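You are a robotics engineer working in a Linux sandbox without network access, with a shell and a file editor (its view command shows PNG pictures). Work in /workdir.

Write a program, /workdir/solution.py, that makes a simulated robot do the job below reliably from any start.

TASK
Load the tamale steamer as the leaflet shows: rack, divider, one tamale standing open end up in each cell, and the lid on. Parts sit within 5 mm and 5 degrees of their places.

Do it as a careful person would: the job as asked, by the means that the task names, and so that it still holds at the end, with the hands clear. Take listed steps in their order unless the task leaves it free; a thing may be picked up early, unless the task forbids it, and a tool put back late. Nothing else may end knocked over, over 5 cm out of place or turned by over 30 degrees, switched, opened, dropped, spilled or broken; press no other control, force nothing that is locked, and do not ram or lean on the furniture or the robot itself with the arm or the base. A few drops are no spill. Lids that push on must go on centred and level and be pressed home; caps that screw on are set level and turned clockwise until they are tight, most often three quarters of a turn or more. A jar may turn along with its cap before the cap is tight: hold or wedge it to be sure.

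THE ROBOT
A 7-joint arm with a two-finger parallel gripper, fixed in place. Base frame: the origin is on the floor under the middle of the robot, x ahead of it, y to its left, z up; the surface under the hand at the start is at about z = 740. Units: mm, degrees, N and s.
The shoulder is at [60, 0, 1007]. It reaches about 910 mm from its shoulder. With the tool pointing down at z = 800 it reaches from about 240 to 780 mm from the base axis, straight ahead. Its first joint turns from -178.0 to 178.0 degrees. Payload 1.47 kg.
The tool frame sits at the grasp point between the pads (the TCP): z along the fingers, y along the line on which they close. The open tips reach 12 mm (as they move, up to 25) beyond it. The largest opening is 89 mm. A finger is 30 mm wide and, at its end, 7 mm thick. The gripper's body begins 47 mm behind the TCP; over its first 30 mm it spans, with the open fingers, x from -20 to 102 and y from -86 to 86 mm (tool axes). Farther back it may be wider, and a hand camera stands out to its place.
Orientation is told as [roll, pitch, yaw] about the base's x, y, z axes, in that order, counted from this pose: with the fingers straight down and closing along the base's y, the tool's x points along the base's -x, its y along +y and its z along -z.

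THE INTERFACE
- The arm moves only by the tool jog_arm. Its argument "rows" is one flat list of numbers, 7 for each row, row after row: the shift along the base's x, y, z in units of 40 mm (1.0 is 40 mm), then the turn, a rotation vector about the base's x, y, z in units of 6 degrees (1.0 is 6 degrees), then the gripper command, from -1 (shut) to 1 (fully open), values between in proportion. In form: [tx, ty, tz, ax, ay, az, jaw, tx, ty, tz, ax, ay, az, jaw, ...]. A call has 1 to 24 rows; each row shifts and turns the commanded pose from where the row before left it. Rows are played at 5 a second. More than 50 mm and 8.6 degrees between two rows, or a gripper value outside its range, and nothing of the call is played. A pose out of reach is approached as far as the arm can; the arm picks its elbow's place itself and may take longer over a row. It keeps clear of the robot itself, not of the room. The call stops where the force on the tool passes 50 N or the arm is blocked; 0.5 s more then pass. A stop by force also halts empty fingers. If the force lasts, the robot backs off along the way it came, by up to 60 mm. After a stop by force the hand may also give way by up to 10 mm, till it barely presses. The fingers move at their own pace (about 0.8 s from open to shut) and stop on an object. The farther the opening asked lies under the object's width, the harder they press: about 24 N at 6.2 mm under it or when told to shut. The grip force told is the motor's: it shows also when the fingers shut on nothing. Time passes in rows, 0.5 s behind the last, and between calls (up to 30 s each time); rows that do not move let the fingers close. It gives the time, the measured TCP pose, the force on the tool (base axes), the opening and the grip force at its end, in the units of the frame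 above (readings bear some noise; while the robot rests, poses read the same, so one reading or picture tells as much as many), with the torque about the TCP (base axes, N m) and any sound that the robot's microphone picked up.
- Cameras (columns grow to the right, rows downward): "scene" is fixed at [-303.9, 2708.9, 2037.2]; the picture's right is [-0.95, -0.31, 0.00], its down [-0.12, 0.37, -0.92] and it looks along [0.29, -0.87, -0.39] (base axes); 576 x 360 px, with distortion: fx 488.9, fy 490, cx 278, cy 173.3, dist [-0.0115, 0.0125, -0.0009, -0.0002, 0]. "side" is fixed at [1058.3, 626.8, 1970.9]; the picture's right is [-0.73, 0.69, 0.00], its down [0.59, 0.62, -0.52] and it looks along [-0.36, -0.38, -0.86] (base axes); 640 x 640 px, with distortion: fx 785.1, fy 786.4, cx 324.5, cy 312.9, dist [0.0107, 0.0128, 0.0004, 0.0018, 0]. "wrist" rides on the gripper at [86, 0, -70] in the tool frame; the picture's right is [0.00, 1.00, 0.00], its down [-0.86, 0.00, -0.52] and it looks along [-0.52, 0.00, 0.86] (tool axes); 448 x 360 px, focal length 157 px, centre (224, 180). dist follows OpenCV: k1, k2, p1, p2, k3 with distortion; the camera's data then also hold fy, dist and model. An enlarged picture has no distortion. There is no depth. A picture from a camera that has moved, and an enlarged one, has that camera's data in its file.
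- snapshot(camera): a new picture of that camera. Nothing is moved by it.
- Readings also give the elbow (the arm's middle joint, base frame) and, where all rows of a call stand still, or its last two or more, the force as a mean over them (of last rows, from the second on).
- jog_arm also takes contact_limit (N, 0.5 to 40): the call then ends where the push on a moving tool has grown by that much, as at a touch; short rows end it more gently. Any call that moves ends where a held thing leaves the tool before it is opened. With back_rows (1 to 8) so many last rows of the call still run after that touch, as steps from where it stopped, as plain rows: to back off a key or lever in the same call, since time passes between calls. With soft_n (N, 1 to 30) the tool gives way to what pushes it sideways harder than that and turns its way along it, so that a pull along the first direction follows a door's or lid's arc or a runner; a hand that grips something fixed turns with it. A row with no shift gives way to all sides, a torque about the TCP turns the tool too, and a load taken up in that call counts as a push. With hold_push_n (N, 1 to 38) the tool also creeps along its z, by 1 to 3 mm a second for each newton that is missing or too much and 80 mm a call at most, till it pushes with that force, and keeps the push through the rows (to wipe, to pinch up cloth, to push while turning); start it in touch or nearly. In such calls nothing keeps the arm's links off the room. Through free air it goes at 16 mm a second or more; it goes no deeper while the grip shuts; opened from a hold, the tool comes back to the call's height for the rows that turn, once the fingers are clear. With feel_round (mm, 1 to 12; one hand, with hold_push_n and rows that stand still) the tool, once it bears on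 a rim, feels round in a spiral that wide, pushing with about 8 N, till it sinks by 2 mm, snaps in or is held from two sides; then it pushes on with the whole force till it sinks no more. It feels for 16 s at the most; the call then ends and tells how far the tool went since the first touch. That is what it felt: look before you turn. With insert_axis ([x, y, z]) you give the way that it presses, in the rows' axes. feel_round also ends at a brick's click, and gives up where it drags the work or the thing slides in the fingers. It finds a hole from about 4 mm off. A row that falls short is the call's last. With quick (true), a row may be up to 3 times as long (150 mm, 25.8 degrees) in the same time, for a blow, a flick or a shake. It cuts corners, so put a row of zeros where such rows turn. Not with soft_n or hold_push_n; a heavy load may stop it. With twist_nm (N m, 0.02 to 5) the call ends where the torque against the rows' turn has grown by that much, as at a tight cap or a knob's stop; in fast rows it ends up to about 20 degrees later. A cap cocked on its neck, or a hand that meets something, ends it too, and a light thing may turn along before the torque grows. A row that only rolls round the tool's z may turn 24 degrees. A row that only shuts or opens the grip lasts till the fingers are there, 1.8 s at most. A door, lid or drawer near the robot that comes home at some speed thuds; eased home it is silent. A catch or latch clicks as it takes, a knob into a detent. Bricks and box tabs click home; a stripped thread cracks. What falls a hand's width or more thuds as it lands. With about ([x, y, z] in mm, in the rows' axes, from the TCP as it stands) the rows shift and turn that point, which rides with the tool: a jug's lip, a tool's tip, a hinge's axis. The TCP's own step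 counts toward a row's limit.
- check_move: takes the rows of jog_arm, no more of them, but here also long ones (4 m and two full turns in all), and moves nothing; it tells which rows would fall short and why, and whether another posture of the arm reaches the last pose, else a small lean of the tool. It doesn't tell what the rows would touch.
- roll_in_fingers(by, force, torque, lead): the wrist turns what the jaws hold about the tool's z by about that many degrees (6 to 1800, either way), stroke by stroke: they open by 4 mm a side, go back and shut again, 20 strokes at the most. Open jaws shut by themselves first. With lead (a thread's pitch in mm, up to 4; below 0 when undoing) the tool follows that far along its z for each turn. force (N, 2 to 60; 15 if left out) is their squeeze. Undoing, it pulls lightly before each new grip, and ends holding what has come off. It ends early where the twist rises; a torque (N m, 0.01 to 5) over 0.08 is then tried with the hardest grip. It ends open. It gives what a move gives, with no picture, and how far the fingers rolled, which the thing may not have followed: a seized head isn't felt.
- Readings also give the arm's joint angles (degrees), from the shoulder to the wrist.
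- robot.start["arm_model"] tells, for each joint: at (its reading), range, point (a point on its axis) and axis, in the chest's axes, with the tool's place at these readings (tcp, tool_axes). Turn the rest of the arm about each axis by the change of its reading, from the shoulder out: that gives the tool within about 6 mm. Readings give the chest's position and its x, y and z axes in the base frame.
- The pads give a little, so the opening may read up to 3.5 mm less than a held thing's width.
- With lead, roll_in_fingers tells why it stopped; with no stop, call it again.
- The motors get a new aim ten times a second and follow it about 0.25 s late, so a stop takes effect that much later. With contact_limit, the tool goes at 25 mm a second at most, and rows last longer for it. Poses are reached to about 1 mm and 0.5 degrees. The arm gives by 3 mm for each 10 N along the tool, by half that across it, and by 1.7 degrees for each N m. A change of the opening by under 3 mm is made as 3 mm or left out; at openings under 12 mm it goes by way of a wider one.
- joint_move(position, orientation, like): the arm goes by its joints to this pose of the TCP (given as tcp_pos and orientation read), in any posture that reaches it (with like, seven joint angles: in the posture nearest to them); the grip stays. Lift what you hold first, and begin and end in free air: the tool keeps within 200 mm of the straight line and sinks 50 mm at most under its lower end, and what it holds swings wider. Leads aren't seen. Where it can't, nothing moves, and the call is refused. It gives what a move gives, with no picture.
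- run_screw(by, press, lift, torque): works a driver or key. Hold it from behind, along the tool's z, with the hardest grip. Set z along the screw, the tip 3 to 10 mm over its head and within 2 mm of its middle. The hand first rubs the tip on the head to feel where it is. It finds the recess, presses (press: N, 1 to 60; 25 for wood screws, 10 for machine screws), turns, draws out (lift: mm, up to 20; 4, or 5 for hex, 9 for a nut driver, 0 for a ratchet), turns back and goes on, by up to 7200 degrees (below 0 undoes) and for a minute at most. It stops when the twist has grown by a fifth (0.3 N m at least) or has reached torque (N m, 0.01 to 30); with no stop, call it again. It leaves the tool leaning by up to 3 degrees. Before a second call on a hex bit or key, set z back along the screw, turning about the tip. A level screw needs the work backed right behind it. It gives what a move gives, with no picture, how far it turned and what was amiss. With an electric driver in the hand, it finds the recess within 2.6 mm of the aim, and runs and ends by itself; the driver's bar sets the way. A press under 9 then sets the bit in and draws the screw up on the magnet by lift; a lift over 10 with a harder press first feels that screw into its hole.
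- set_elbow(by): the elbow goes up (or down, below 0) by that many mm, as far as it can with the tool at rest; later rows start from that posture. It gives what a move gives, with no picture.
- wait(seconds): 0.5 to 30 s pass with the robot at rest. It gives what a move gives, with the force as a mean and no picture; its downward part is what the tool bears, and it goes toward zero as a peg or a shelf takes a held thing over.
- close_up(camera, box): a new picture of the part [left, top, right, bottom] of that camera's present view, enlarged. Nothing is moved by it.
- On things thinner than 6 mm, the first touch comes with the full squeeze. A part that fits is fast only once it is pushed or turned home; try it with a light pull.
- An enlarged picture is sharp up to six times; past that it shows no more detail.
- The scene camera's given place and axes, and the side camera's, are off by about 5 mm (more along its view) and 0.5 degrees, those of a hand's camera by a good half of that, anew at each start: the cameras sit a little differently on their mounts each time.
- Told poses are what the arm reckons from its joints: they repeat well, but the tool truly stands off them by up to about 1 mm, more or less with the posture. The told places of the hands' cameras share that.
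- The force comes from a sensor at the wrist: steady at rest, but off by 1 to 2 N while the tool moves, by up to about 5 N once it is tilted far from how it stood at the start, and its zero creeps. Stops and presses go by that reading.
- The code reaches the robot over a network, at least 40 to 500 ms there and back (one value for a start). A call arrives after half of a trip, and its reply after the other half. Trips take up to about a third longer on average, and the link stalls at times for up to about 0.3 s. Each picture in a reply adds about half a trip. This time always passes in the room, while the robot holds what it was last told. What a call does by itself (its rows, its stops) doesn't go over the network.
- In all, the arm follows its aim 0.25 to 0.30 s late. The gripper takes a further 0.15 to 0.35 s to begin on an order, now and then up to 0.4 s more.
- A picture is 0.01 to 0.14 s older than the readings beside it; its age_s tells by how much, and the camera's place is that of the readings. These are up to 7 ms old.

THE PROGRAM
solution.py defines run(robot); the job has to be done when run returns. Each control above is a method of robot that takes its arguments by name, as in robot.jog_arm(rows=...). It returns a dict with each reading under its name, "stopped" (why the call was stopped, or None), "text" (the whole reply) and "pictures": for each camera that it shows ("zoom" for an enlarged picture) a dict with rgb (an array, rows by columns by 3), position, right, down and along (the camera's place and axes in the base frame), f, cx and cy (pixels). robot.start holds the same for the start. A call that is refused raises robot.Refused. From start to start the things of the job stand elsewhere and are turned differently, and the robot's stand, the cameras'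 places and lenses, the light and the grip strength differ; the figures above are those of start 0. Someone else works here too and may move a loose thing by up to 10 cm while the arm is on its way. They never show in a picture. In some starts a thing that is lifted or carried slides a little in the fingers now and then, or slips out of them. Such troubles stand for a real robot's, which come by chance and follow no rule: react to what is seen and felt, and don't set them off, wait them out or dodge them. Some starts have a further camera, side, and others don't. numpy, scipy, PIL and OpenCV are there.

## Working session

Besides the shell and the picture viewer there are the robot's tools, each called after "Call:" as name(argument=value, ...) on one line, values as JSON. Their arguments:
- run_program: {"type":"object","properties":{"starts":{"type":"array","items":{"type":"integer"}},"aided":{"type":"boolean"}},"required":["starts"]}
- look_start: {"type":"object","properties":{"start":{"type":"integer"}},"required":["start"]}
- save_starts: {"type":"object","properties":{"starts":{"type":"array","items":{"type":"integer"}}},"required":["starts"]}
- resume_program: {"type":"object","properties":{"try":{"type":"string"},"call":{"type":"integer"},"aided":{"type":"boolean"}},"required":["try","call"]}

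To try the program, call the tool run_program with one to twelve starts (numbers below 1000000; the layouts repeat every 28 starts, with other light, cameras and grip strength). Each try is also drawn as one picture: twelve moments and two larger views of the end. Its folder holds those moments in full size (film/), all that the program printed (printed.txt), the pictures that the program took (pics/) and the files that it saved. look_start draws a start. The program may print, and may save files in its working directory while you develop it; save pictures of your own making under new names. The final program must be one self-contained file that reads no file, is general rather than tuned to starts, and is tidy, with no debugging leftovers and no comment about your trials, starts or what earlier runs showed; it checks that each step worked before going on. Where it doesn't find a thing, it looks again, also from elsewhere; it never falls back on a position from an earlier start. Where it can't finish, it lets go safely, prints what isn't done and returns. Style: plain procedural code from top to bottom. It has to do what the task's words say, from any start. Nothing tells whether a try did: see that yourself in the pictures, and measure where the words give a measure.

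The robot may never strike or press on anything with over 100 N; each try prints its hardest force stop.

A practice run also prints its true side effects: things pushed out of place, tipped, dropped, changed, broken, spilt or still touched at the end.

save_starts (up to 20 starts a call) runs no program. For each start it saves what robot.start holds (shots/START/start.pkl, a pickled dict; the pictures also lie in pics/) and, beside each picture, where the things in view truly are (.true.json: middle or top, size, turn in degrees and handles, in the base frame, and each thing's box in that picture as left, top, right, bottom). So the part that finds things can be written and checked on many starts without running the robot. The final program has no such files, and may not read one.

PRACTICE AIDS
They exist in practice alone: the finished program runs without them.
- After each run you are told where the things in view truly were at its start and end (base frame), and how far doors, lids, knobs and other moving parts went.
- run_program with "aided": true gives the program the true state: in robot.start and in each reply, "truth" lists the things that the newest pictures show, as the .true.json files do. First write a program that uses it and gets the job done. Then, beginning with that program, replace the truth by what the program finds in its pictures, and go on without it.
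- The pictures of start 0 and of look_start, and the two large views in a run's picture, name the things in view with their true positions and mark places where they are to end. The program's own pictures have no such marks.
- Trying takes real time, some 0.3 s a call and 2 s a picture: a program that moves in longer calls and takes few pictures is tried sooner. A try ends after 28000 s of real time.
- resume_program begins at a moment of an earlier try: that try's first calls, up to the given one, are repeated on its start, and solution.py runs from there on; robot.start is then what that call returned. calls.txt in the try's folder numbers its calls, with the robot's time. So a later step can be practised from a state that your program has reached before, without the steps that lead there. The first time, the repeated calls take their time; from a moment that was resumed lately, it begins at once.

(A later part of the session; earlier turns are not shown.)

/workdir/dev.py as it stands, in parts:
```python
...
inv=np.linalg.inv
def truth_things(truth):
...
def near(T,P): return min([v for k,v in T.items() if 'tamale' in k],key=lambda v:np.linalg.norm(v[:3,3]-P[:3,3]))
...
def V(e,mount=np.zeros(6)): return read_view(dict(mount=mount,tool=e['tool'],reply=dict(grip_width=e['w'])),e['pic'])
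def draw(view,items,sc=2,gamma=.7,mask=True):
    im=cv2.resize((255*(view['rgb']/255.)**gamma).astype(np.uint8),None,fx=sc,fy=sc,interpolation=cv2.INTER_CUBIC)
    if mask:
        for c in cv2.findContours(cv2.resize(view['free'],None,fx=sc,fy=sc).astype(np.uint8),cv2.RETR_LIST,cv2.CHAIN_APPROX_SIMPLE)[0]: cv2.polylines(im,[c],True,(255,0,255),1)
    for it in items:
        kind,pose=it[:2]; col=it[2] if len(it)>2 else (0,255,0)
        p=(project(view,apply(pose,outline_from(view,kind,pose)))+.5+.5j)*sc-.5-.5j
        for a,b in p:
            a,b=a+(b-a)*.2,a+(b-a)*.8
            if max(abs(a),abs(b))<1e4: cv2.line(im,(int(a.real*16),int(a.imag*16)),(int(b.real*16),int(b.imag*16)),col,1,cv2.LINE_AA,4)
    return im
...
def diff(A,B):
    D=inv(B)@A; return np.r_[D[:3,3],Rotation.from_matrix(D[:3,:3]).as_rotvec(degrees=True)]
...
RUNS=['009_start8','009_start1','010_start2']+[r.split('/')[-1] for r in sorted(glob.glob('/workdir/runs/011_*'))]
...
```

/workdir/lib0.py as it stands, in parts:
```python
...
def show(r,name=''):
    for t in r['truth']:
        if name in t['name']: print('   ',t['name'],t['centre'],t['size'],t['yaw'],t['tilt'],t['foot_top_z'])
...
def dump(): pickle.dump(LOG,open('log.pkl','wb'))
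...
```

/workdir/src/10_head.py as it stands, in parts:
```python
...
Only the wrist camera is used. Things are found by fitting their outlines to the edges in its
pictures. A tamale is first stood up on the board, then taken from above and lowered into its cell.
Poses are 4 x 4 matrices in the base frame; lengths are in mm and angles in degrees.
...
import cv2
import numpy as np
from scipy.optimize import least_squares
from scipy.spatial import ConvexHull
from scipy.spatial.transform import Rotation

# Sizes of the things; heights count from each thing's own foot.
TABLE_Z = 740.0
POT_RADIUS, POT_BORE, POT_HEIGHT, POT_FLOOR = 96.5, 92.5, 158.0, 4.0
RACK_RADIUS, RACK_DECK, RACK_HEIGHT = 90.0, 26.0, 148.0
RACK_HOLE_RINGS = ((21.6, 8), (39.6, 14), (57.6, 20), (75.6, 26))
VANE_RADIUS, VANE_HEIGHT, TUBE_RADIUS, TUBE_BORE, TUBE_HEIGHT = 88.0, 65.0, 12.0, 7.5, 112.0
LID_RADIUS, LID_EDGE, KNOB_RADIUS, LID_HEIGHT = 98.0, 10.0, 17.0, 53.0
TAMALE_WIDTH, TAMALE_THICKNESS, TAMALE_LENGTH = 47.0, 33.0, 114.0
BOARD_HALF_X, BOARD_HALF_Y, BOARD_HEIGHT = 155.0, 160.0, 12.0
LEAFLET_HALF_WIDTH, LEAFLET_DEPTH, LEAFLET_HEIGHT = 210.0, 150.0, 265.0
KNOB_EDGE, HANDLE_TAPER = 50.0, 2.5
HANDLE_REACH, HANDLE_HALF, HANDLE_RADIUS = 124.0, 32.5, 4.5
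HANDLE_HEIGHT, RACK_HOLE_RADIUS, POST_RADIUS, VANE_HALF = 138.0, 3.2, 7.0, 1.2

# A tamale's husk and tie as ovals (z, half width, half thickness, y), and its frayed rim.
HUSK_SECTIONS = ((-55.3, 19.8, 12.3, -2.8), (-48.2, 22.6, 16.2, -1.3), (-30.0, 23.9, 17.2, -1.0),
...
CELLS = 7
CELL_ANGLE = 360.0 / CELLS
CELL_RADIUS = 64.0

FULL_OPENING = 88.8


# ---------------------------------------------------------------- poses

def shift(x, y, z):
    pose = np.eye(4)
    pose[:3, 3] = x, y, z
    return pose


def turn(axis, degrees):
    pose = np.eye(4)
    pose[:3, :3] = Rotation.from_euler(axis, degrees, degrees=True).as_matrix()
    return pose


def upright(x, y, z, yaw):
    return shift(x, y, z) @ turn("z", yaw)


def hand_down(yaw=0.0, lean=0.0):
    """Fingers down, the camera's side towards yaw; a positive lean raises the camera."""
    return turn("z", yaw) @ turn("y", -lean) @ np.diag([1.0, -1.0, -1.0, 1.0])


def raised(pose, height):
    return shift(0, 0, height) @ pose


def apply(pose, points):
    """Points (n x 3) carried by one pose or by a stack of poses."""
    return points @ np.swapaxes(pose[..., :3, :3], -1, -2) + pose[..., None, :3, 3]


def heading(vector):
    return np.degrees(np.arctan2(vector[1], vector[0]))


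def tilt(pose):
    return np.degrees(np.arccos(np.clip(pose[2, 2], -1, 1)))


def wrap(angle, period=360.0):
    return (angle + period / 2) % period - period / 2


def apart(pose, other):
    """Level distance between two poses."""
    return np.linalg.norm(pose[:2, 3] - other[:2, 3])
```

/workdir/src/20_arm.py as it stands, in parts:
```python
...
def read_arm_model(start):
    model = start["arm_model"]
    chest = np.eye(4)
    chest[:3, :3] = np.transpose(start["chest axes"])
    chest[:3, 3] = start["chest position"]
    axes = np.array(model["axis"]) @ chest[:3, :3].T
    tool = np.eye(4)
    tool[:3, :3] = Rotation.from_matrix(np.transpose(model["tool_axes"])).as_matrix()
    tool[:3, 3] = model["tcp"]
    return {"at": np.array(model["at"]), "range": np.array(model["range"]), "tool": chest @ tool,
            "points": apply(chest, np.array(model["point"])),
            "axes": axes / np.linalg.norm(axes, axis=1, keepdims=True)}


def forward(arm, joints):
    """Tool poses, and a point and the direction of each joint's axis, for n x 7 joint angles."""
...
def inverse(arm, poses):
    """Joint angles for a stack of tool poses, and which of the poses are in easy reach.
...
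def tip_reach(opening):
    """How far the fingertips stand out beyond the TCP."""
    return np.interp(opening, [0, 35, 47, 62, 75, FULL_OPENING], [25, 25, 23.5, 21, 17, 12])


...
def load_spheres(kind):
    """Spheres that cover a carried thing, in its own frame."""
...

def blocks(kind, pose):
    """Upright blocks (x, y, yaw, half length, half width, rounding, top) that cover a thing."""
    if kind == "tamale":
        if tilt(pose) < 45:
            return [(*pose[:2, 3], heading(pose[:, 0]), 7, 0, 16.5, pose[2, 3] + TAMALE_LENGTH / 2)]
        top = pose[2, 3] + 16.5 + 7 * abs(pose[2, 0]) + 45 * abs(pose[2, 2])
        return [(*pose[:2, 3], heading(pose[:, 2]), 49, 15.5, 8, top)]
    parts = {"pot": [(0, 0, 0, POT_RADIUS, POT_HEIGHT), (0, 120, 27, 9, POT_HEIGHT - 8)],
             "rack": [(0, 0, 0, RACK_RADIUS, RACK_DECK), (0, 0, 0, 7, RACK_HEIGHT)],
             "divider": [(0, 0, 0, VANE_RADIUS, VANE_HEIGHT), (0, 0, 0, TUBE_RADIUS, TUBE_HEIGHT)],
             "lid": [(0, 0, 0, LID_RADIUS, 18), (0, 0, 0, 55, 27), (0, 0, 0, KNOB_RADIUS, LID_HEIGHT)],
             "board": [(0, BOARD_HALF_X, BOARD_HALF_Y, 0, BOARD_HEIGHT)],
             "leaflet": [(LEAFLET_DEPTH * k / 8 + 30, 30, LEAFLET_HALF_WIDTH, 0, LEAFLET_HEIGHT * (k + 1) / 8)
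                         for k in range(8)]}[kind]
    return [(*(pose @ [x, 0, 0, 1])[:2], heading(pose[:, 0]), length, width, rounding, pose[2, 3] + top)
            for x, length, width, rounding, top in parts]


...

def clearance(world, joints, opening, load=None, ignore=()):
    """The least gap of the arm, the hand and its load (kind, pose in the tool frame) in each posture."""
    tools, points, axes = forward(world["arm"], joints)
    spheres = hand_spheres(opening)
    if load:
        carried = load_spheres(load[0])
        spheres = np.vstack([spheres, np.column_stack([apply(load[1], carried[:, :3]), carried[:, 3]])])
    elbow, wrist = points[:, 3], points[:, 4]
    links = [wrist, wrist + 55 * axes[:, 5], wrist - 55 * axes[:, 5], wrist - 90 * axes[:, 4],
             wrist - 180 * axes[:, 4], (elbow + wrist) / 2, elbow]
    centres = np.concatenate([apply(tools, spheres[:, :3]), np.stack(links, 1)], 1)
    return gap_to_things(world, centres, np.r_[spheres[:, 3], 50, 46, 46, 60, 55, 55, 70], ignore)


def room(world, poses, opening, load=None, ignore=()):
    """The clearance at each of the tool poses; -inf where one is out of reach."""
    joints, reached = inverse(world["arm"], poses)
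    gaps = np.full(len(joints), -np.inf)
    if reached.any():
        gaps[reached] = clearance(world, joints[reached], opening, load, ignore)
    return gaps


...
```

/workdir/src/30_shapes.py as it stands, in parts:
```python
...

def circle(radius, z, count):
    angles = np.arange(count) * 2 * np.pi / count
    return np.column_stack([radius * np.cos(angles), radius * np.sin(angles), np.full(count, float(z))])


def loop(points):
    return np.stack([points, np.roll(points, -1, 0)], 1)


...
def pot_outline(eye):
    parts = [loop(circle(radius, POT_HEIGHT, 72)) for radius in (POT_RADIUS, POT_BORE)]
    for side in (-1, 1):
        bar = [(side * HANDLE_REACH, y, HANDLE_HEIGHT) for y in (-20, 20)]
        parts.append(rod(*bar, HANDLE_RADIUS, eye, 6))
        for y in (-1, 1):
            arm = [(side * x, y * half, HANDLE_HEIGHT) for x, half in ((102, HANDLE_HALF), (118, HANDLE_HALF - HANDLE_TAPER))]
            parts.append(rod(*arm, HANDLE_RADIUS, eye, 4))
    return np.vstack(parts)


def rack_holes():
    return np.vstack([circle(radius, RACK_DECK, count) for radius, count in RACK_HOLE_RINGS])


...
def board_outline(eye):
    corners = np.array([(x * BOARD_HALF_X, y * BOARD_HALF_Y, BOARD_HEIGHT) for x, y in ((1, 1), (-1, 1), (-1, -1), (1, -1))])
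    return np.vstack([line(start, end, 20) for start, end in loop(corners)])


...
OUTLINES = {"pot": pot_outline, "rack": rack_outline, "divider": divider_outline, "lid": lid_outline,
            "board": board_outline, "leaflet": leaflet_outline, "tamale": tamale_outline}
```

View /tmp/a.png

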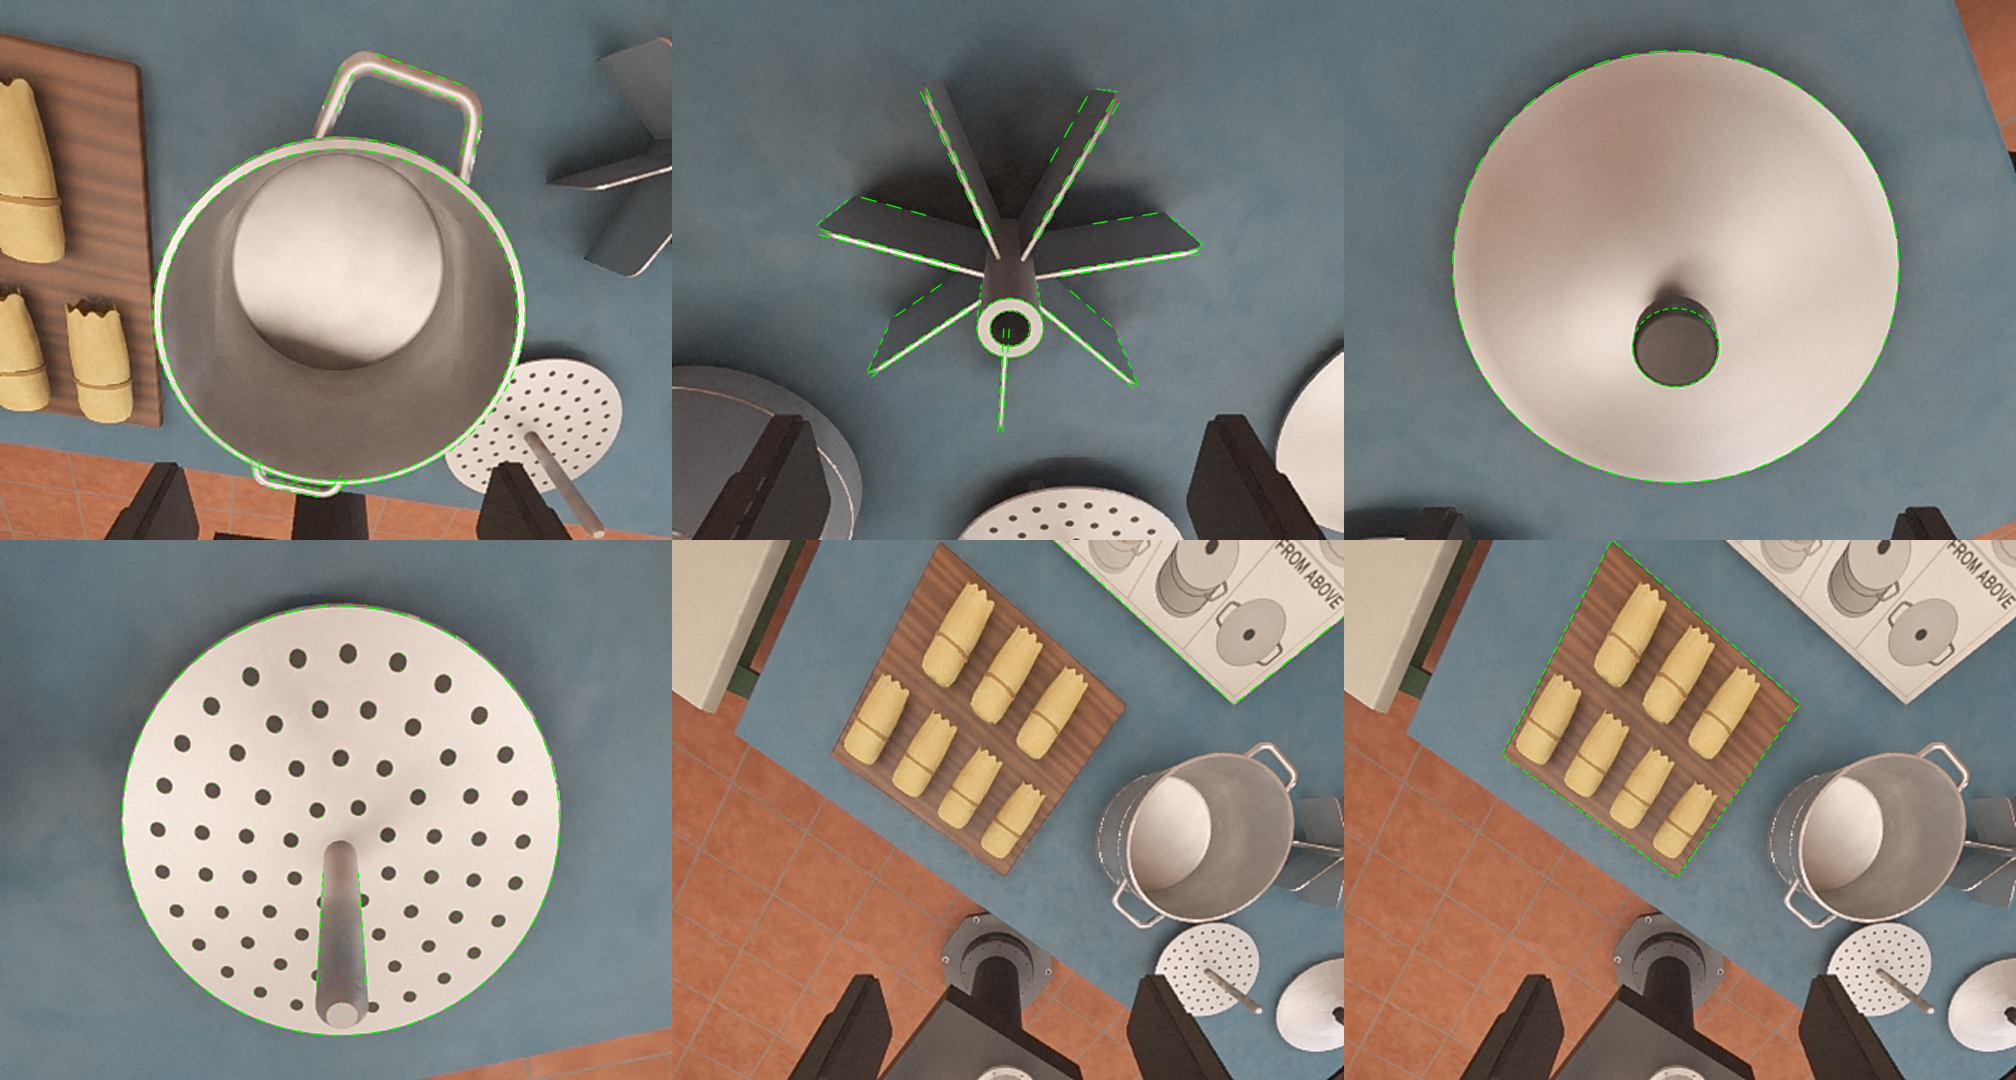

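```bash
cd /workdir && cp -r src src_old && python3 - <<'E'
s=open('src/10_head.py').read()
a=s.index("# Sizes of the things"); b=s.index("# A tamale's husk")
s=s[:a]+'''# Sizes of the things; heights count from each thing's own foot.
TABLE_Z = 740.0
POT_RADIUS, POT_BORE, POT_HEIGHT, POT_FLOOR = 96.6, 92.6, 158.0, 4.0
HANDLE_REACH, HANDLE_HEIGHT, HANDLE_RADIUS = 124.0, 139.5, 4.5
RACK_RADIUS, RACK_DECK, RACK_HEIGHT, POST_RADIUS = 90.2, 26.0, 148.0, 7.0
RACK_HOLE_RADIUS, RACK_HOLE_RINGS = 2.9, ((21.6, 8), (39.6, 14), (57.6, 20), (75.6, 26))
VANE_RADIUS, VANE_HEIGHT, VANE_HALF = 88.4, 64.0, 1.25
TUBE_RADIUS, TUBE_BORE, TUBE_HEIGHT = 12.3, 7.3, 110.0
LID_RADIUS, LID_LIP, LID_EDGE, LID_HEIGHT = 99.0, 8.0, 9.6, 53.0
KNOB_RADIUS, KNOB_EDGE = 16.8, 49.5
TAMALE_WIDTH, TAMALE_THICKNESS, TAMALE_LENGTH = 47.0, 33.0, 114.0
BOARD_HALF_X, BOARD_HALF_Y, BOARD_HEIGHT = 155.0, 160.0, 12.0
LEAFLET_HALF_WIDTH, LEAFLET_DEPTH, LEAFLET_HEIGHT = 212.0, 148.0, 265.0

'''+s[b:]
s=s.replace("FULL_OPENING = 88.8\n",'''FULL_OPENING = 88.8
SHOULDER = np.array([60.0, 0.0, 0.0])


class Mishap(Exception):
    """A step went wrong; a fresh look may mend it."""
''')
s=s.replace('''def raised(pose''','''def lying(x, y, z, yaw, pitch=0.0, roll=0.0):
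    """A tamale on its side with its open end towards yaw."""
    return upright(x, y, z, yaw) @ turn("y", 90 - pitch) @ turn("z", roll - 90)


def raised(pose''')
a=s.index("def apart(")
s=s[:a]+'''def bearing(pose):
    """The direction of a pose from the shoulder."""
    return heading(pose[:3, 3] - SHOULDER)


def apart(pose, other):
    """Level distance between two poses."""
    return np.linalg.norm(pose[:2, 3] - other[:2, 3])


def mismatch(pose, other):
    """Distance and angle between two poses."""
    return (np.linalg.norm(pose[:3, 3] - other[:3, 3]),
            np.degrees(Rotation.from_matrix(pose[:3, :3] @ other[:3, :3].T).magnitude()))


def nudge(pose, step):
    """The pose shifted and turned along and about its own axes."""
    change = shift(*step[:3])
    change[:3, :3] = Rotation.from_rotvec(step[3:], degrees=True).as_matrix()
    return pose @ change


def circle(radius, z, count):
    angles = np.arange(count) * 2 * np.pi / count
    return np.column_stack([radius * np.cos(angles), radius * np.sin(angles), np.full(count, float(z))])


def grid(reach, step, axes=((1, 0, 0), (0, 1, 0))):
    """Offsets that fill a disc in the plane of two axes."""
    steps = np.arange(-(reach // step), reach // step + 1) * step
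    pairs = np.stack(np.meshgrid(steps, steps), -1).reshape(-1, 2)
    return pairs[np.hypot(*pairs.T) <= reach] @ np.array(axes, float)


'''
s=s.replace("import numpy as np\n","import numpy as np\nfrom numpy.linalg import inv\n")
open('src/10_head.py','w').write(s)

s=open('src/30_shapes.py').read()
a=s.index("def circle("); b=s.index("def loop(")
s=s[:a]+s[b:]
s=s.replace("((102, HANDLE_HALF), (118, HANDLE_HALF - HANDLE_TAPER))","((102, 32.5), (118, 28.6))")
s=s.replace("(x * BOARD_HALF_X, y * BOARD_HALF_Y, BOARD_HEIGHT) for x, y in ((1, 1), (-1, 1), (-1, -1), (1, -1))])","(1, 1, 1), (-1, 1, 1), (-1, -1, 1), (1, -1, 1)]) * (BOARD_HALF_X, BOARD_HALF_Y, BOARD_HEIGHT - 2)")
open('src/30_shapes.py','w').write(s)

s=open('src/20_arm.py').read()
a=s.index("def blocks("); b=s.index("def clearance(")
s=s[:a]+'''# Blocks that cover each thing, in its own frame: x, half length, half width, rounding, bottom, top, wall.
BLOCKS = {
    "pot": [(0, 0, 0, POT_RADIUS, 0, POT_HEIGHT, POT_RADIUS - POT_BORE),
            (-112, 8, 27, 9, 130, 146, np.inf), (112, 8, 27, 9, 130, 146, np.inf)],
    "rack": [(0, 0, 0, RACK_RADIUS, 0, RACK_DECK, np.inf), (0, 0, 0, POST_RADIUS, 0, RACK_HEIGHT, np.inf)],
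    "divider": [(0, 0, 0, VANE_RADIUS, 0, VANE_HEIGHT, np.inf), (0, 0, 0, TUBE_RADIUS, 0, TUBE_HEIGHT, np.inf)],
    "lid": [(0, 0, 0, LID_RADIUS, 0, 18, np.inf), (0, 0, 0, 55, 0, 27, np.inf),
            (0, 0, 0, KNOB_RADIUS, 0, LID_HEIGHT, np.inf)],
    "tamale": [(0, 7, 0, 16.5, -57, 20, np.inf), (0, 8, 0, 14.5, 20, 58, np.inf)],
    "board": [(0, BOARD_HALF_X, BOARD_HALF_Y, 0, 0, BOARD_HEIGHT, np.inf)],
    "leaflet": [(LEAFLET_DEPTH * k / 8 + 30, 30, LEAFLET_HALF_WIDTH, 0, 0, LEAFLET_HEIGHT * (k + 1) / 8, np.inf)
                for k in range(8)]}


def kind_of(name):
    return name.split()[0]


def gap_to_things(world, centres, radii, ignore=()):
    """For each set of spheres (centres: n x m x 3), the least gap to the table and the things on it."""
    gap = centres[..., 2] - (0 if "table" in ignore else TABLE_Z)
    for name, pose in world["things"].items():
        if name in ignore:
            continue
        x, y, z = np.moveaxis(apply(inv(pose), centres), -1, 0)
        for middle, length, width, rounding, bottom, top, wall in BLOCKS[kind_of(name)]:
            along, across = np.abs(x - middle) - length, np.abs(y) - width
            side = np.hypot(np.maximum(along, 0), np.maximum(across, 0)) + np.minimum(np.maximum(along, across), 0)
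            side, end = np.maximum(side - rounding, rounding - side - wall), np.maximum(z - top, bottom - z)
            outside = np.hypot(np.maximum(side, 0), np.maximum(end, 0))
            gap = np.minimum(gap, outside + np.minimum(np.maximum(side, end), 0))
    return (gap - radii).min(-1)


'''+s[b:]
a=s.index("def room(")
s=s[:a]+'''def room(world, poses, opening, ignore=()):
    """The clearance at each of the tool poses; -inf where one is out of reach."""
    gaps = np.full(len(poses), -np.inf)
    if len(poses):
        joints, reached = inverse(world["arm"], poses)
        if reached.any():
            gaps[reached] = clearance(world, joints[reached], opening, ignore=ignore)
    return gaps


# ---------------------------------------------------------------- moving

def note(world, reply, aim=None):
    """Keeps the robot's newest readings and the pose that it is told to hold. Tells whether it was stopped."""
    world["tool"] = shift(*reply["tcp_pos"]) @ turn("xyz", reply["orientation"]) @ np.diag([-1.0, 1.0, -1.0, 1.0])
    world["joints"] = np.array(reply["joint angles"])
    world["opening"], world["grip force"] = reply["grip_width"], reply["finger_force"]
    stopped = reply.get("stopped") or ""
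    world["aim"] = world["tool"] if aim is None or stopped else aim
    if world["held"] and ("left the tool" in stopped or world["opening"] < 5):
        kind, world["held"] = kind_of(world["held"]), None
        raise Mishap(f"the {kind} slipped out of the fingers")
    return bool(stopped)


def jog(world, goal, step=30.0, **options):
    """Moves the tool straight to a pose, step mm a row. Tells whether it was stopped on the way."""
    way = goal[:3, 3] - world["aim"][:3, 3]
    twist = Rotation.from_matrix(goal[:3, :3] @ world["aim"][:3, :3].T).as_rotvec(degrees=True)
    count = int(max(1, np.ceil(np.linalg.norm(way) / step), np.ceil(np.linalg.norm(twist) / 5)))
    row = [*(way / count / 40).tolist(), *(twist / count / 6).tolist(), world["jaw"]]
    for done in range(0, count, 24):
        if note(world, world["robot"].jog_arm(rows=row * min(24, count - done), **options), goal):
            return True
    return False


def set_opening(world, opening):
    world["jaw"] = float(np.clip(2 * opening / FULL_OPENING - 1, -1, 1))
    note(world, world["robot"].jog_arm(rows=[0, 0, 0, 0, 0, 0, world["jaw"]] * 3), world["aim"])


def clear_route(world, end):
    """Postures that lead to the end posture, rising on the way as far as is needed to clear everything."""
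    start, load = world["joints"], world["held"] and (kind_of(world["held"]), world["grip"])
    enough = min(20, clearance(world, np.array([start, end]), world["opening"], load).min() - 2)
    lifts = [(a, b) for a in range(0, 41, 5) for b in range(0, 41, 5)]
    for lift in sorted(lifts, key=lambda lift: sum(lift) + max(lift)):
        vias = [joints + by * np.array([0, -1, 0, 0, 0, np.cos(np.radians(joints[4])), 0])
                for joints, by in zip((start, end), lift) if by]
        route = [start, *vias, end]
        path = np.vstack([np.linspace(a, b, 4 + int(np.abs(b - a).max() / 2)) for a, b in zip(route, route[1:])])
        if clearance(world, path, world["opening"], load).min() >= enough:
            return np.array(route[1:])
    raise Mishap("there is no clear way for the arm")


def travel(world, goal):
    """Takes the tool to a pose through free air: straight if it is near, else by the joints."""
    distance, angle = mismatch(goal, world["aim"])
    if distance < 25 and angle < 12:
        stopped = distance + angle > 0.3 and jog(world, goal, 8)
    else:
        (end,), (reached,) = inverse(world["arm"], [goal])
        if not reached:
            raise Mishap("a place is out of the arm's reach")
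        route, stopped = clear_route(world, end), False
        for joints, pose in zip(route, [*forward(world["arm"], route)[0][:-1], goal]):
            angles = Rotation.from_matrix(pose[:3, :3] @ np.diag([-1.0, 1.0, -1.0])).as_euler("xyz", degrees=True)
            stopped = stopped or note(world, world["robot"].joint_move(
                position=pose[:3, 3].tolist(), orientation=angles.tolist(), like=joints.tolist()), pose)
    if stopped:
        raise Mishap("the arm was stopped on its way")


'''
open('src/20_arm.py','w').write(s)
E
cat > src/40_vision.py <<'E'
# ---------------------------------------------------------------- pictures

def camera_of(picture):
    camera = shift(*picture["position"])
    axes = np.transpose([picture[axis] for axis in ("right", "down", "along")])
    camera[:3, :3] = Rotation.from_matrix(axes).as_matrix()
    return {"camera": camera, "f": picture["f"], "centre": picture["cx"] + 1j * picture["cy"]}


def project(view, points):
    """Pixels, as complex numbers, of points in the base frame."""
    local = (points - view["camera"][:3, 3]) @ view["camera"][:3, :3]
    return view["centre"] + view["f"] * (local[..., 0] + 1j * local[..., 1]) / np.maximum(local[..., 2], 1)


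def point_at(view, pixel, z):
    """The point at height z that a pixel looks at."""
    slope = (pixel - view["centre"]) / view["f"]
    ray, eye = view["camera"][:3, :3] @ (slope.real, slope.imag, 1), view["camera"][:3, 3]
    return eye + ray * (z - eye[2]) / min(ray[2], -1e-3)


def sample(image, pixels):
    """The image's values at the pixels; zero outside it."""
    flat = pixels.reshape(-1, pixels.shape[-1])
    maps = flat.real.astype(np.float32), flat.imag.astype(np.float32)
    return cv2.remap(image, *maps, cv2.INTER_LINEAR).reshape(pixels.shape + image.shape[2:])


def cover(view, points, margin=2):
    """An image that is 1 within the hull of the points, widened by margin pixels, and 0 elsewhere."""
    pixels = project(view, points.reshape(-1, 3))
    corners = np.column_stack([pixels.real, pixels.imag]).round().clip(-2e4, 2e4).astype(np.int32)
    image = cv2.fillConvexPoly(np.zeros_like(view["free"]), cv2.convexHull(corners), 1)
    return cv2.dilate(image, np.ones((2 * margin + 1, 2 * margin + 1)))


def masked(view, keep):
    return {**view, "free": view["free"] * keep, "layers": {}}


def read_view(world, picture):
    """Prepares a wrist picture: its camera, its edges, its yellowness and the part that the hand leaves free."""
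    view = camera_of(picture)
    view["camera"] = nudge(view["camera"], world["mount"])
    rgb = picture["rgb"].astype(np.float32)
    shades = cv2.GaussianBlur(np.log(rgb + 25), (0, 0), 1.0)
    slopes = (cv2.Scharr(shades, -1, 1, 0) + 1j * cv2.Scharr(shades, -1, 0, 1)) / 32
    power, doubled = (np.abs(slopes) ** 2).mean(2), (slopes ** 2).mean(2)
    view["floor"] = 6 * np.percentile(power, 25) + 5e-5
    view["slopes"] = np.dstack([power, doubled.real, doubled.imag]).astype(np.float32)
    view["edges"] = (view["slopes"][..., 1:] / (power + view["floor"])[..., None]).astype(np.float32)
    red, green, blue = np.moveaxis(cv2.GaussianBlur(np.log(rgb + 10), (0, 0), 1.2), 2, 0)
    view["yellow"] = green - blue - 0.6 * np.abs(red - green)
    view["free"] = np.pad(np.ones(np.subtract(power.shape, 10), np.float32), 5)
    tip, half = tip_reach(world["opening"]), world["opening"] / 2
    for side in (-1, 1):
        for levels in (((tip, half, half + 8), (tip - 12, half, half + 14), (tip - 40, half, half + 17)),
                       ((tip - 40, half, half + 20), (-60, 15, 85))):
            corners = np.array([(x, side * y, z) for x in (-16, 16) for z, *ys in levels for y in ys])
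            view = masked(view, 1 - cover(view, apply(world["tool"], corners)))
    return view


def close_up(world, box):
    reply = world["robot"].close_up(camera="wrist", box=[int(round(edge)) for edge in box])
    return read_view(world, reply["pictures"]["zoom"])


def photograph(world, kind, pose, margin=14):
    """An enlarged wrist picture of a thing."""
    lens = {**world["lens"], "camera": world["tool"] @ world["lens"]["camera"]}
    pixels, size = project(lens, outline(lens, kind, pose)).ravel(), world["lens"]["size"]
    pixels = np.column_stack([pixels.real, pixels.imag]).clip(0, size)
    low, high = pixels.min(0) - margin, pixels.max(0) + margin
    extent = size * np.clip(((high - low) / size).max(), 1 / 5, 1)
    corner = np.clip((low + high - extent) / 2, 0, size - extent)
    return close_up(world, [*corner, *(corner + extent)])


# ---------------------------------------------------------------- fitting outlines to pictures

def outline(view, kind, pose):
    """A thing's outline in the base frame, as the view's camera sees it."""
    return apply(pose, OUTLINES[kind]((inv(pose) @ view["camera"][:, 3])[:3]))


def pieces_in_view(view, pieces):
    """The middle pixel and the unit normal of each piece."""
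    ends = project(view, pieces)
    way = ends[..., 1] - ends[..., 0]
    return ends.mean(-1), 1j * way / (np.abs(way) + 1e-6)


def agreement(view, pieces, offsets, blur):
    """For each offset of the pieces, the sum of the edge evidence along them and how many of them show."""
    if blur not in view["layers"]:
        edges = cv2.GaussianBlur(view["edges"], (0, 0), blur) if blur else view["edges"]
        view["layers"][blur] = np.dstack([edges * view["free"][..., None], view["free"]])
    sums = []
    for first in range(0, len(offsets), 500):
        middles, normals = pieces_in_view(view, pieces + offsets[first:first + 500, None, None])
        values, doubled = sample(view["layers"][blur], middles), normals ** 2
        sums.append([(values[..., 0] * doubled.real + values[..., 1] * doubled.imag).sum(1), values[..., 2].sum(1)])
    return np.hstack(sums)


def match(views, kind, pose, offsets=np.zeros((1, 3)), blur=0.0, most=400, from_above=False):
    """How well a thing's outline fits the views, from 0 to 1, at each offset from a pose."""
    sums, count = 0, 0
    for view in views:
        pieces = outline({"camera": raised(pose, 1e4)} if from_above else view, kind, pose)
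        pieces = pieces[np.linspace(0, len(pieces) - 1, min(most, len(pieces))).astype(int)]
        sums, count = sums + agreement(view, pieces, offsets, blur), max(count, len(pieces))
    return sums[0] / (sums[1] + 0.25 * count)


def edge_offsets(view, middles, normals, reach):
    """How many pixels along its normal each piece has its likeliest edge, and that edge's weight."""
    steps = np.linspace(-reach - 0.5, reach + 0.5, int(4 * reach) + 3)
    pixels = middles[:, None] + steps * normals[:, None]
    power, real, imag = np.moveaxis(sample(view["slopes"], pixels), -1, 0)
    aligned = real * (normals ** 2).real[:, None] + imag * (normals ** 2).imag[:, None]
    strength = np.sqrt(np.maximum(power + aligned, 0))
    before, middle, after = strength[:, :-2], strength[:, 1:-1], strength[:, 2:]
    weight = np.maximum(aligned / (power + 2 * view["floor"]), 0) ** 2 * (sample(view["free"], pixels) > 0.99)
    weight = weight[:, 1:-1] * (middle > before) * (middle >= after) * np.exp(-(steps[1:-1] / reach) ** 2)
    peaks = steps[1:-1] + (steps[1] - steps[0]) * (after - before) / (2 * np.maximum(2 * middle - before - after, 1e-9))
    best = np.arange(len(weight)), weight.argmax(1)
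    return peaks[best] * (weight[best] > 0), weight[best]


def refine(views, kind, pose, play, reaches=(6, 4, 3, 3, 2, 2, 1.5, 1.5)):
    """Draws a thing's outline onto the nearest edges. play tells how far each of nudge's six steps may be off."""
    gone = np.zeros(6)
    for reach in reaches:
        curvature, pull = 10 * np.eye(6), -10 * gone
        for view in views:
            pieces = outline(view, kind, pose)
            middles, normals = pieces_in_view(view, pieces)
            offsets, weights = edge_offsets(view, middles, normals, reach)
            changes = np.array([nudge(pose, step) @ inv(pose) for step in np.diag([0, *play])[:, 1:] / 100])
            moved = project(view, apply(changes, pieces.mean(1)))
            rates = (100 * (moved[1:] - moved[0]) / (normals + 1e-9)).real
            curvature, pull = curvature + rates * weights @ rates.T, pull + rates @ (weights * offsets)
        step = np.linalg.solve(curvature, pull)
        gone, pose = gone + step, nudge(pose, step * play)
    return pose


def best_fit(views, kind, guesses, offsets, play, keep=3, blur=2.0):
    """Tries each guess at each offset and refines the best few. Returns the best pose and how well it fits."""
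    scores = np.array([match(views, kind, guess, offsets, blur, 130) for guess in guesses])
    fits = [refine(views, kind, shift(*offsets[scores[k].argmax()]) @ guesses[k], play)
            for k in np.argsort(-scores.max(1))[:keep]]
    qualities = [match(views, kind, fit)[0] for fit in fits]
    return fits[np.argmax(qualities)], max(qualities)


def turned(pose, angles, axis="z"):
    return [pose @ turn(axis, angle) for angle in angles]


E
cat > src/50_finding.py <<'E'
# ---------------------------------------------------------------- finding things

# How far a thing may be off in nudge's six steps.
ON_LEVEL = np.array([8, 8, 0, 0, 0, 5.0])
NEARLY_LEVEL = np.array([8, 8, 1.5, 1, 1, 5.0])
ON_ITS_SIDE = np.array([8, 0.7, 8, 0.7, 5, 1.5])
ANY_WAY = np.array([6, 6, 6, 5, 5, 5.0])

# For the search of the whole table: the turns tried, the grid's step, the blur and the least fit that counts.
SWEEPS = {"pot": ([0], 6, 1.5, 0.5), "leaflet": (range(-30, 31, 5), 12, 3.0, 0.6),
          "board": (range(-30, 31, 5), 12, 3.0, 0.5), "lid": ([0], 6, 1.5, 0.6), "rack": ([0], 6, 1.5, 0.2),
          "divider": (np.arange(7) * CELL_ANGLE / 7, 7, 1.5, 0.33)}


def tamales(world):
    return [name for name in world["things"] if kind_of(name) == "tamale"]


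def in_pot(world, pose):
    return apart(pose, world["things"]["pot"]) < POT_RADIUS


def support_at(world, point):
    """The height of the board or the table under a point."""
    x, y, _ = apply(inv(world["things"]["board"]), point[None])[0]
    return TABLE_Z + BOARD_HEIGHT * (abs(x) < BOARD_HALF_X and abs(y) < BOARD_HALF_Y)


def seats(world, kind, cells=range(CELLS)):
    """The poses that the leaflet gives a part, with all the turns in which it looks the same."""
    pot, deck = world["things"]["pot"], POT_FLOOR + RACK_DECK
    if kind == "rack":
        return turned(raised(pot, POT_FLOOR), (0, 180))
    if kind == "divider":
        return turned(raised(pot, deck), 180 + np.arange(CELLS) * CELL_ANGLE)
    if kind == "lid":
        return turned(raised(pot, POT_HEIGHT - LID_LIP), range(0, 360, 15))
    return [pot @ turn("z", cell * CELL_ANGLE) @ upright(CELL_RADIUS, 0, deck + TAMALE_LENGTH / 2, yaw)
            for cell in cells for yaw in (0, 180)]


def seated(world, name, cells=range(CELLS)):
    """Whether a part was last seen in its place."""
    kind, pose = kind_of(name), world["things"][name]
    if kind == "lid":
        pose = pose @ turn("z", heading(world["things"]["pot"][:, 0]) - heading(pose[:, 0]))
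    misses = np.array([mismatch(pose, seat) for seat in seats(world, kind, cells)])
    return bool((misses < (3.5, 3.0)).all(1).any())


def within_rim(world, view):
    return masked(view, cover(view, apply(world["things"]["pot"], circle(POT_BORE, POT_HEIGHT, 36)), 0))


def sweep_table(views, kind):
    """Searches the whole table for an upright thing. Returns its pose, or None."""
    yaws, step, blur, least = SWEEPS[kind]
    places = grid(900, step) + SHOULDER + (0, 0, TABLE_Z)
    places = places[(places[:, 0] > 180) & (np.hypot(places[:, 0], places[:, 1]) > 260)]
    scores = np.array([match(views, kind, turn("z", yaw), places, blur, 56, from_above=True) for yaw in yaws])
    fits = []
    for _ in range(6):
        k, place = np.unravel_index(scores.argmax(), scores.shape)
        scores[:, np.linalg.norm(places - places[place], axis=1) < 35] = -1
        guesses = turned(upright(*places[place], yaws[k]), range(-60, 61, 4) if kind == "pot" else (-4, 0, 4))
        play = ON_LEVEL if kind in ("pot", "board", "leaflet") else ANY_WAY
        fits.append(best_fit(views, kind, guesses, grid(1.5 * step, step / 3), play, keep=1, blur=1.0))
    pose, quality = max(fits, key=lambda fit: fit[1])
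    return pose if quality > least else None


def view_from_above(world, pose, height, angles):
    """Takes the camera over a pose, with its side turned by the first of the angles that the arm can manage."""
    for angle in angles:
        for lean in (0, 10, 20, 30):
            side = upright(*pose[:3, 3], bearing(pose) + angle)
            tool = side @ shift(0, 0, height) @ hand_down(0, lean) @ shift(-50, 0, 0)
            if room(world, [tool], world["opening"])[0] > 25:
                return travel(world, tool)
    raise Mishap("the camera can't be brought over a thing")


def husk_in(world, view):
    """An image that is 1 where the view has the colour of a corn husk."""
    husk = (view["yellow"] > world["white"] + 0.22).astype(np.float32)
    return cv2.morphologyEx(husk, cv2.MORPH_CLOSE, np.ones((3, 3)))


def husk_share(world, views, pose):
    """How much of a tamale's picture has the husk's colour."""
    covers = [cover(view, outline(view, "tamale", pose), 0) * view["free"] for view in views]
    husk = sum((area * husk_in(world, view)).sum() for area, view in zip(covers, views))
    return husk / (sum(area.sum() for area in covers) + 1)


def add_tamale(world, pose):
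    world["seen"] += 1
    world["things"][f"tamale {world['seen']}"] = pose


def stray_husk(world, views, tried):
    """The view and the pixel of the thickest patch of husk that no known tamale explains, or None."""
    patches = []
    for view in views:
        left = husk_in(world, view) * view["free"]
        for name in ("leaflet", *tamales(world)):
            left *= 1 - cover(view, outline(view, kind_of(name), world["things"][name]))
        for point in tried:
            left *= 1 - cover(view, point + circle(45, 0, 12))
        depths = cv2.distanceTransform(left.astype(np.uint8), cv2.DIST_L2, 3)
        for row, column in zip(*np.nonzero((depths == cv2.dilate(depths, np.ones((9, 9)))) & (depths > 2))):
            point = point_at(view, column + 1j * row, TABLE_Z + 30)
            thickness = depths[row, column] * np.linalg.norm(point - view["camera"][:3, 3]) / view["f"]
            if thickness > 9 and point[0] > 180 and 200 < np.linalg.norm((point - SHOULDER)[:2]) < 900:
                patches.append((thickness, view, column + 1j * row))
    return max(patches, key=lambda patch: patch[0])[1:] if patches else None


def find_flat_tamales(world, views):
    """Finds the tamales that lie flat on the board or on the table."""
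    tried = []
    while len(tamales(world)) < CELLS and len(tried) < 25 and (patch := stray_husk(world, views, tried)):
        point = point_at(*patch, TABLE_Z + 30)
        point = point_at(*patch, support_at(world, point) + TAMALE_THICKNESS / 2)
        guesses = [lying(*point, yaw) for yaw in range(0, 360, 12)]
        pose, quality = best_fit(views, "tamale", guesses, grid(50, 4), ON_ITS_SIDE, blur=1.5)
        known = any(apart(pose, world["things"][name]) < 30 for name in tamales(world))
        if quality > 0.5 and husk_share(world, views, pose) > 0.85 and not known:
            add_tamale(world, pose)
        else:
            tried.append(point)


def find_stray_tamales(world, views):
    """Looks closely, from two sides, at each patch of husk that is left, for a tamale that lies in any way."""
    tried = []
    while len(tamales(world)) < CELLS and len(tried) < 4 and (patch := stray_husk(world, views, tried)):
        inside = in_pot(world, shift(*point_at(*patch, TABLE_Z + 125)))
        heights = TABLE_Z + (np.arange(85, 166, 10) if inside else np.arange(16, 77, 10))
        spot = shift(*point_at(*patch, heights.mean()))
        close_views = []
        for side in (-1, 1):
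            view_from_above(world, spot, 190, (80 * side, 50 * side, 20 * side))
            close_views.append(photograph(world, "lid", spot, margin=0))
        offsets = np.vstack([grid(49, 7) + point_at(*patch, z) - spot[:3, 3] for z in heights])
        guesses = [lying(*spot[:3, 3], yaw, pitch, roll) for pitch in (-30, -15, 0, 15, 30, 50, 70, 90)
                   for yaw in range(0, 360, 15) for roll in (0, 90)]
        pose, quality = best_fit(close_views, "tamale", guesses, offsets, ANY_WAY, keep=10, blur=3.0)
        guesses = [guess for end in turned(pose, (0, 180), "x") for guess in turned(end, range(0, 360, 20))]
        pose, quality = best_fit(close_views, "tamale", guesses, grid(6, 3), ANY_WAY, keep=6)
        known = any(mismatch(pose, world["things"][name])[0] < 22 for name in tamales(world))
        if quality > 0.3 and husk_share(world, close_views, pose) > 0.6 and not known:
            add_tamale(world, pose)
        else:
            tried.append(spot[:3, 3])


def move_pot(world, pose):
    """Takes note of the pot's pose, and of what is packed in it."""
    for name in world["packed"]:
        world["things"][name] = pose @ inv(world["things"]["pot"]) @ world["things"][name]
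    world["things"]["pot"] = pose


def look_into_pot(world):
    """Measures the pot from two sides and finds the tamales that stand in its cells. Returns the views."""
    views = []
    for side in (-1, 1):
        view_from_above(world, world["things"]["pot"], 270, (70 * side, 30 * side))
        views.append(photograph(world, "pot", world["things"]["pot"], margin=4))
    pose, quality = best_fit(views, "pot", turned(world["things"]["pot"], (-3, 0, 3)), grid(10, 2), ON_LEVEL)
    if quality < 0.45:
        raise Mishap("the pot is not where it was")
    for name in tamales(world):
        if in_pot(world, world["things"][name]):
            del world["things"][name]
    move_pot(world, pose)
    inner = [within_rim(world, view) for view in views]
    for cell in range(CELLS if "divider" in world["packed"] else 0):
        guesses = [guess for seat in seats(world, "tamale", [cell]) for guess in turned(seat, (-8, 0, 8))]
        pose, quality = best_fit(inner, "tamale", guesses, grid(8, 1.5), ON_LEVEL, blur=1.0)
        if quality > 0.3 and husk_share(world, inner, pose) > 0.5:
            add_tamale(world, pose)
    return inner


def survey(world):
    """Looks the table over and finds everything that is not packed. Each survey looks from other places."""
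    reach, swing = ((470, 0), (400, 14), (540, -14))[world["surveys"] % 3]
    world["surveys"] += 1
    views = []
    for angle in (36, 3, -35):
        travel(world, shift(*SHOULDER) @ turn("z", angle + swing) @ shift(reach, 0, TABLE_Z + 450) @ hand_down(0, 15))
        views.append(close_up(world, np.tile(world["lens"]["size"], 2) * (0.138, 0, 0.862, 0.723)))
    found = {kind: sweep_table(views, kind) for kind in SWEEPS if kind not in world["packed"]}
    for kind, pose in found.items():
        if pose is None and kind not in world["things"]:
            raise Mishap(f"the {kind} is not to be seen")
        if pose is not None:
            move_pot(world, pose) if kind == "pot" else world["things"].update({kind: pose})
    for name in tamales(world):
        del world["things"][name]
    if world["white"] is None:
        deck = apply(world["things"]["rack"], circle(66, RACK_DECK, 24))
        shades = np.hstack([sample(view["yellow"], project(view, deck)) for view in views])
        world["white"] = np.median(shades[shades != 0])
    find_flat_tamales(world, views)
    return views


def find_everything(world):
    views = survey(world)
    inner = look_into_pot(world)
    outer = [masked(view, 1 - cover(view, outline(view, "pot", world["things"]["pot"]))) for view in views]
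    find_stray_tamales(world, inner + outer)


def calibrate(world):
    """Finds how the camera sits on the hand from the rack's holes, seen from several sides."""
    survey(world)
    rack, holes, views, fits = world["things"]["rack"], rack_holes(), [], []
    for yaw, lean in ((-90, 25), (-90, 0), (0, 0), (90, 0), (90, 25)):
        tool = upright(*rack[:3, 3], bearing(rack) + yaw) @ shift(-lean, 0, 215) @ hand_down(0, lean)
        if room(world, [tool], world["opening"])[0] > 20:
            travel(world, tool)
            views.append(photograph(world, "rack", rack))
            rack = inspect(world, "rack", rack, views[-1])
            fits.append(rack)
    seen = [project(view, apply(fit, holes)) for view, fit in zip(views, fits)]

    def errors(values):
        points = apply(nudge(rack, values[6:]), holes)
        misses = np.hstack([project({**view, "camera": nudge(view["camera"], values[:6])}, points) - pixels
                            for view, pixels in zip(views, seen)])
        height = points[:, 2].mean() - TABLE_Z - RACK_DECK
        return np.r_[misses.real, misses.imag, values[:3], 10 * values[3:6], 3 * height]

    if len(views) < 3 or np.std((result := least_squares(errors, np.zeros(12))).fun) > 1.2:
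        raise Mishap("the views of the rack don't agree")
    world["mount"] = result.x[:6]


def inspect(world, name, pose, view=None):
    """Measures, from close by, a thing that should be at about this pose."""
    kind = kind_of(name)
    view = view or photograph(world, kind, pose)
    if kind != "lid" and in_pot(world, pose):
        view = within_rim(world, view)
    if kind == "tamale":
        axis = "z" if tilt(pose) < 45 else "y" if abs(pose[2, 1]) > 0.7 else "x"
        ends = turned(pose, (0, 180), axis) if 60 < tilt(pose) < 120 else [pose]
        guesses = [guess for end in ends for side in turned(end, (0, 180)) for guess in turned(side, (-6, 0, 6), axis)]
        play = ON_LEVEL if tilt(pose) < 3 else ON_ITS_SIDE if abs(pose[2, 1]) > 0.995 else ANY_WAY / 2
        pose, quality = best_fit([view], kind, guesses, grid(10, 1.5), play)
        quality *= husk_share(world, [view], pose) > 0.5
    else:
        pose, quality = best_fit([view], kind, turned(pose, (-4, 0, 4)), grid(14, 2), NEARLY_LEVEL)
        if kind != "lid":
            angles = np.arange(-90, 90, 1.5) if kind == "rack" else np.arange(-25, 26, 2.5)
            pose, quality = best_fit([view], kind, turned(pose, angles), grid(2, 1), NEARLY_LEVEL)
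    if quality < CLOSE_FITS[kind]:
        raise Mishap(f"the {kind} is not where it should be")
    return pose


CLOSE_FITS = {"rack": 0.3, "divider": 0.25, "lid": 0.3, "tamale": 0.2}


def inspect_grip(world):
    """Measures how the carried thing sits in the fingers."""
    kind, tool, pose = kind_of(world["held"]), world["tool"], world["tool"] @ world["grip"]
    view = photograph(world, kind, pose)
    pads = tool @ shift(0, 0, 12)
    guesses = [swung @ inv(pads) @ pose for swung in turned(pads, range(-15, 16, 3), "y")]
    across = world["grip"][1, :3] ** 2
    play = np.r_[5 - 4.5 * across, 1 + 3 * across] if kind == "tamale" else ANY_WAY / 2
    pose, quality = best_fit([view], kind, guesses, grid(14, 2, (tool[:3, 0], tool[:3, 2])), play, keep=4)
    if quality < CLOSE_FITS[kind]:
        raise Mishap(f"the {kind} is not in the fingers as it should be")
    world["grip"] = inv(tool) @ pose


def inspect_pot(world):
    """Makes sure, with a thing held over it, that the pot is still in its place."""
    kind, pot = kind_of(world["held"]), world["things"]["pot"]
    view = photograph(world, "pot", pot, margin=4)
    if kind != "divider":
        view = masked(view, 1 - cover(view, outline(view, kind, world["tool"] @ world["grip"]), 3))
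    pose = best_fit([view], "pot", [pot], grid(6, 1.5), ON_LEVEL * (1, 1, 1, 1, 1, 0))[0]
    evidence, showing = agreement(view, outline(view, "pot", pose), np.zeros((1, 3)), 0.0)[:, 0]
    if showing > 10 and (evidence < 0.3 * showing or apart(pose, pot) > 4):
        raise Mishap("the pot is not where it was")


E
cat > src/60_job.py <<'E'
# ---------------------------------------------------------------- planning a move

# For the steel parts: the height of the fingertips on the post, tube or knob, and its width.
HOLDS = {"rack": (118, 2 * POST_RADIUS), "divider": (79, 2 * TUBE_RADIUS), "lid": (31, 2 * KNOB_RADIUS)}


def part_grasps(kind):
    """Tool poses in a steel part's frame, in groups from the most upright on."""
    return [[shift(0, 0, HOLDS[kind][0] + 15 * np.sin(np.radians(lean))) @ hand_down(yaw, lean) @ shift(0, 0, -25)
             for yaw in range(0, 360, 15)] for lean in range(0, 41, 5)]


def end_grasps():
    """Tool poses in a tamale's frame that take its open end by the flat sides."""
    return [[shift(0, 0, 32) @ hand_down(yaw, side * lean) @ shift(0, 0, -13) for yaw in (0, 180) for side in (-1, 1)]
            for lean in (0, 10, 20)]


def side_grasps(leans):
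    """Tool poses in a tamale's frame that take it by the middle; up to 90 they lean from its open end."""
    return [[shift(0, 0, 3) @ hand_down(yaw, lean) @ shift(0, 0, -14.5) for yaw in range(0, 360, 90)] for lean in leans]


def width_in(kind, grasp):
    """The width of a thing between the fingers."""
    if kind == "tamale":
        return TAMALE_WIDTH if abs(grasp[0, 1]) > 0.7 else TAMALE_THICKNESS
    return HOLDS[kind][1]


def backed_off(tools, distance):
    """Tool poses moved as nearly upwards as is possible between their own fingers."""
    tools = np.array(tools)
    way = (0, 0, 1) - tools[..., :3, 1] * tools[..., 2:3, 1]
    tools[..., :3, 3] += distance * way / np.maximum(np.linalg.norm(way, axis=-1, keepdims=True), 0.5)
    return tools


def headroom(world, kind, pose):
    """How far a thing is lifted from a pose to be clear of its neighbours, or of the pot's rim."""
    spheres = load_spheres(kind)
    bottom = (apply(pose, spheres[:, :3])[:, 2] - spheres[:, 3]).min()
    return max(45, TABLE_Z + POT_HEIGHT + 20 - bottom) if in_pot(world, pose) else 50


def hand_room(world, name, tools, width, height):
    """The clearance of the barely open hand at each tool pose and on its way up from there."""
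    gaps = room(world, tools, width + 5.5, [name])
    for distance in (height, height / 2):
        left = gaps > 0
        gaps[left] = np.minimum(gaps[left], room(world, backed_off(tools[left], distance), width + 5.5, [name]))
    return gaps


def plan(world, name, grasp_groups, goals, merits, margin):
    """The best grasp, from the first group that allows any, and the goal to go with it; None if there is none."""
    kind, pose, goals = kind_of(name), world["things"][name], np.array(goals)
    for grasps in grasp_groups if len(goals) else []:
        options = []
        for grasp in grasps:
            if (pose @ grasp)[2, 2] > -0.5:
                continue
            width = width_in(kind, grasp)
            (gap,) = hand_room(world, name, (pose @ grasp)[None], width, max(80, headroom(world, kind, pose)))
            if gap < 1:
                continue
            gaps = hand_room(world, name, goals @ grasp, width, max(90, headroom(world, kind, goals[0])))
            wrists = np.abs(inverse(world["arm"], [pose @ grasp, *goals @ grasp])[0][:, 6])
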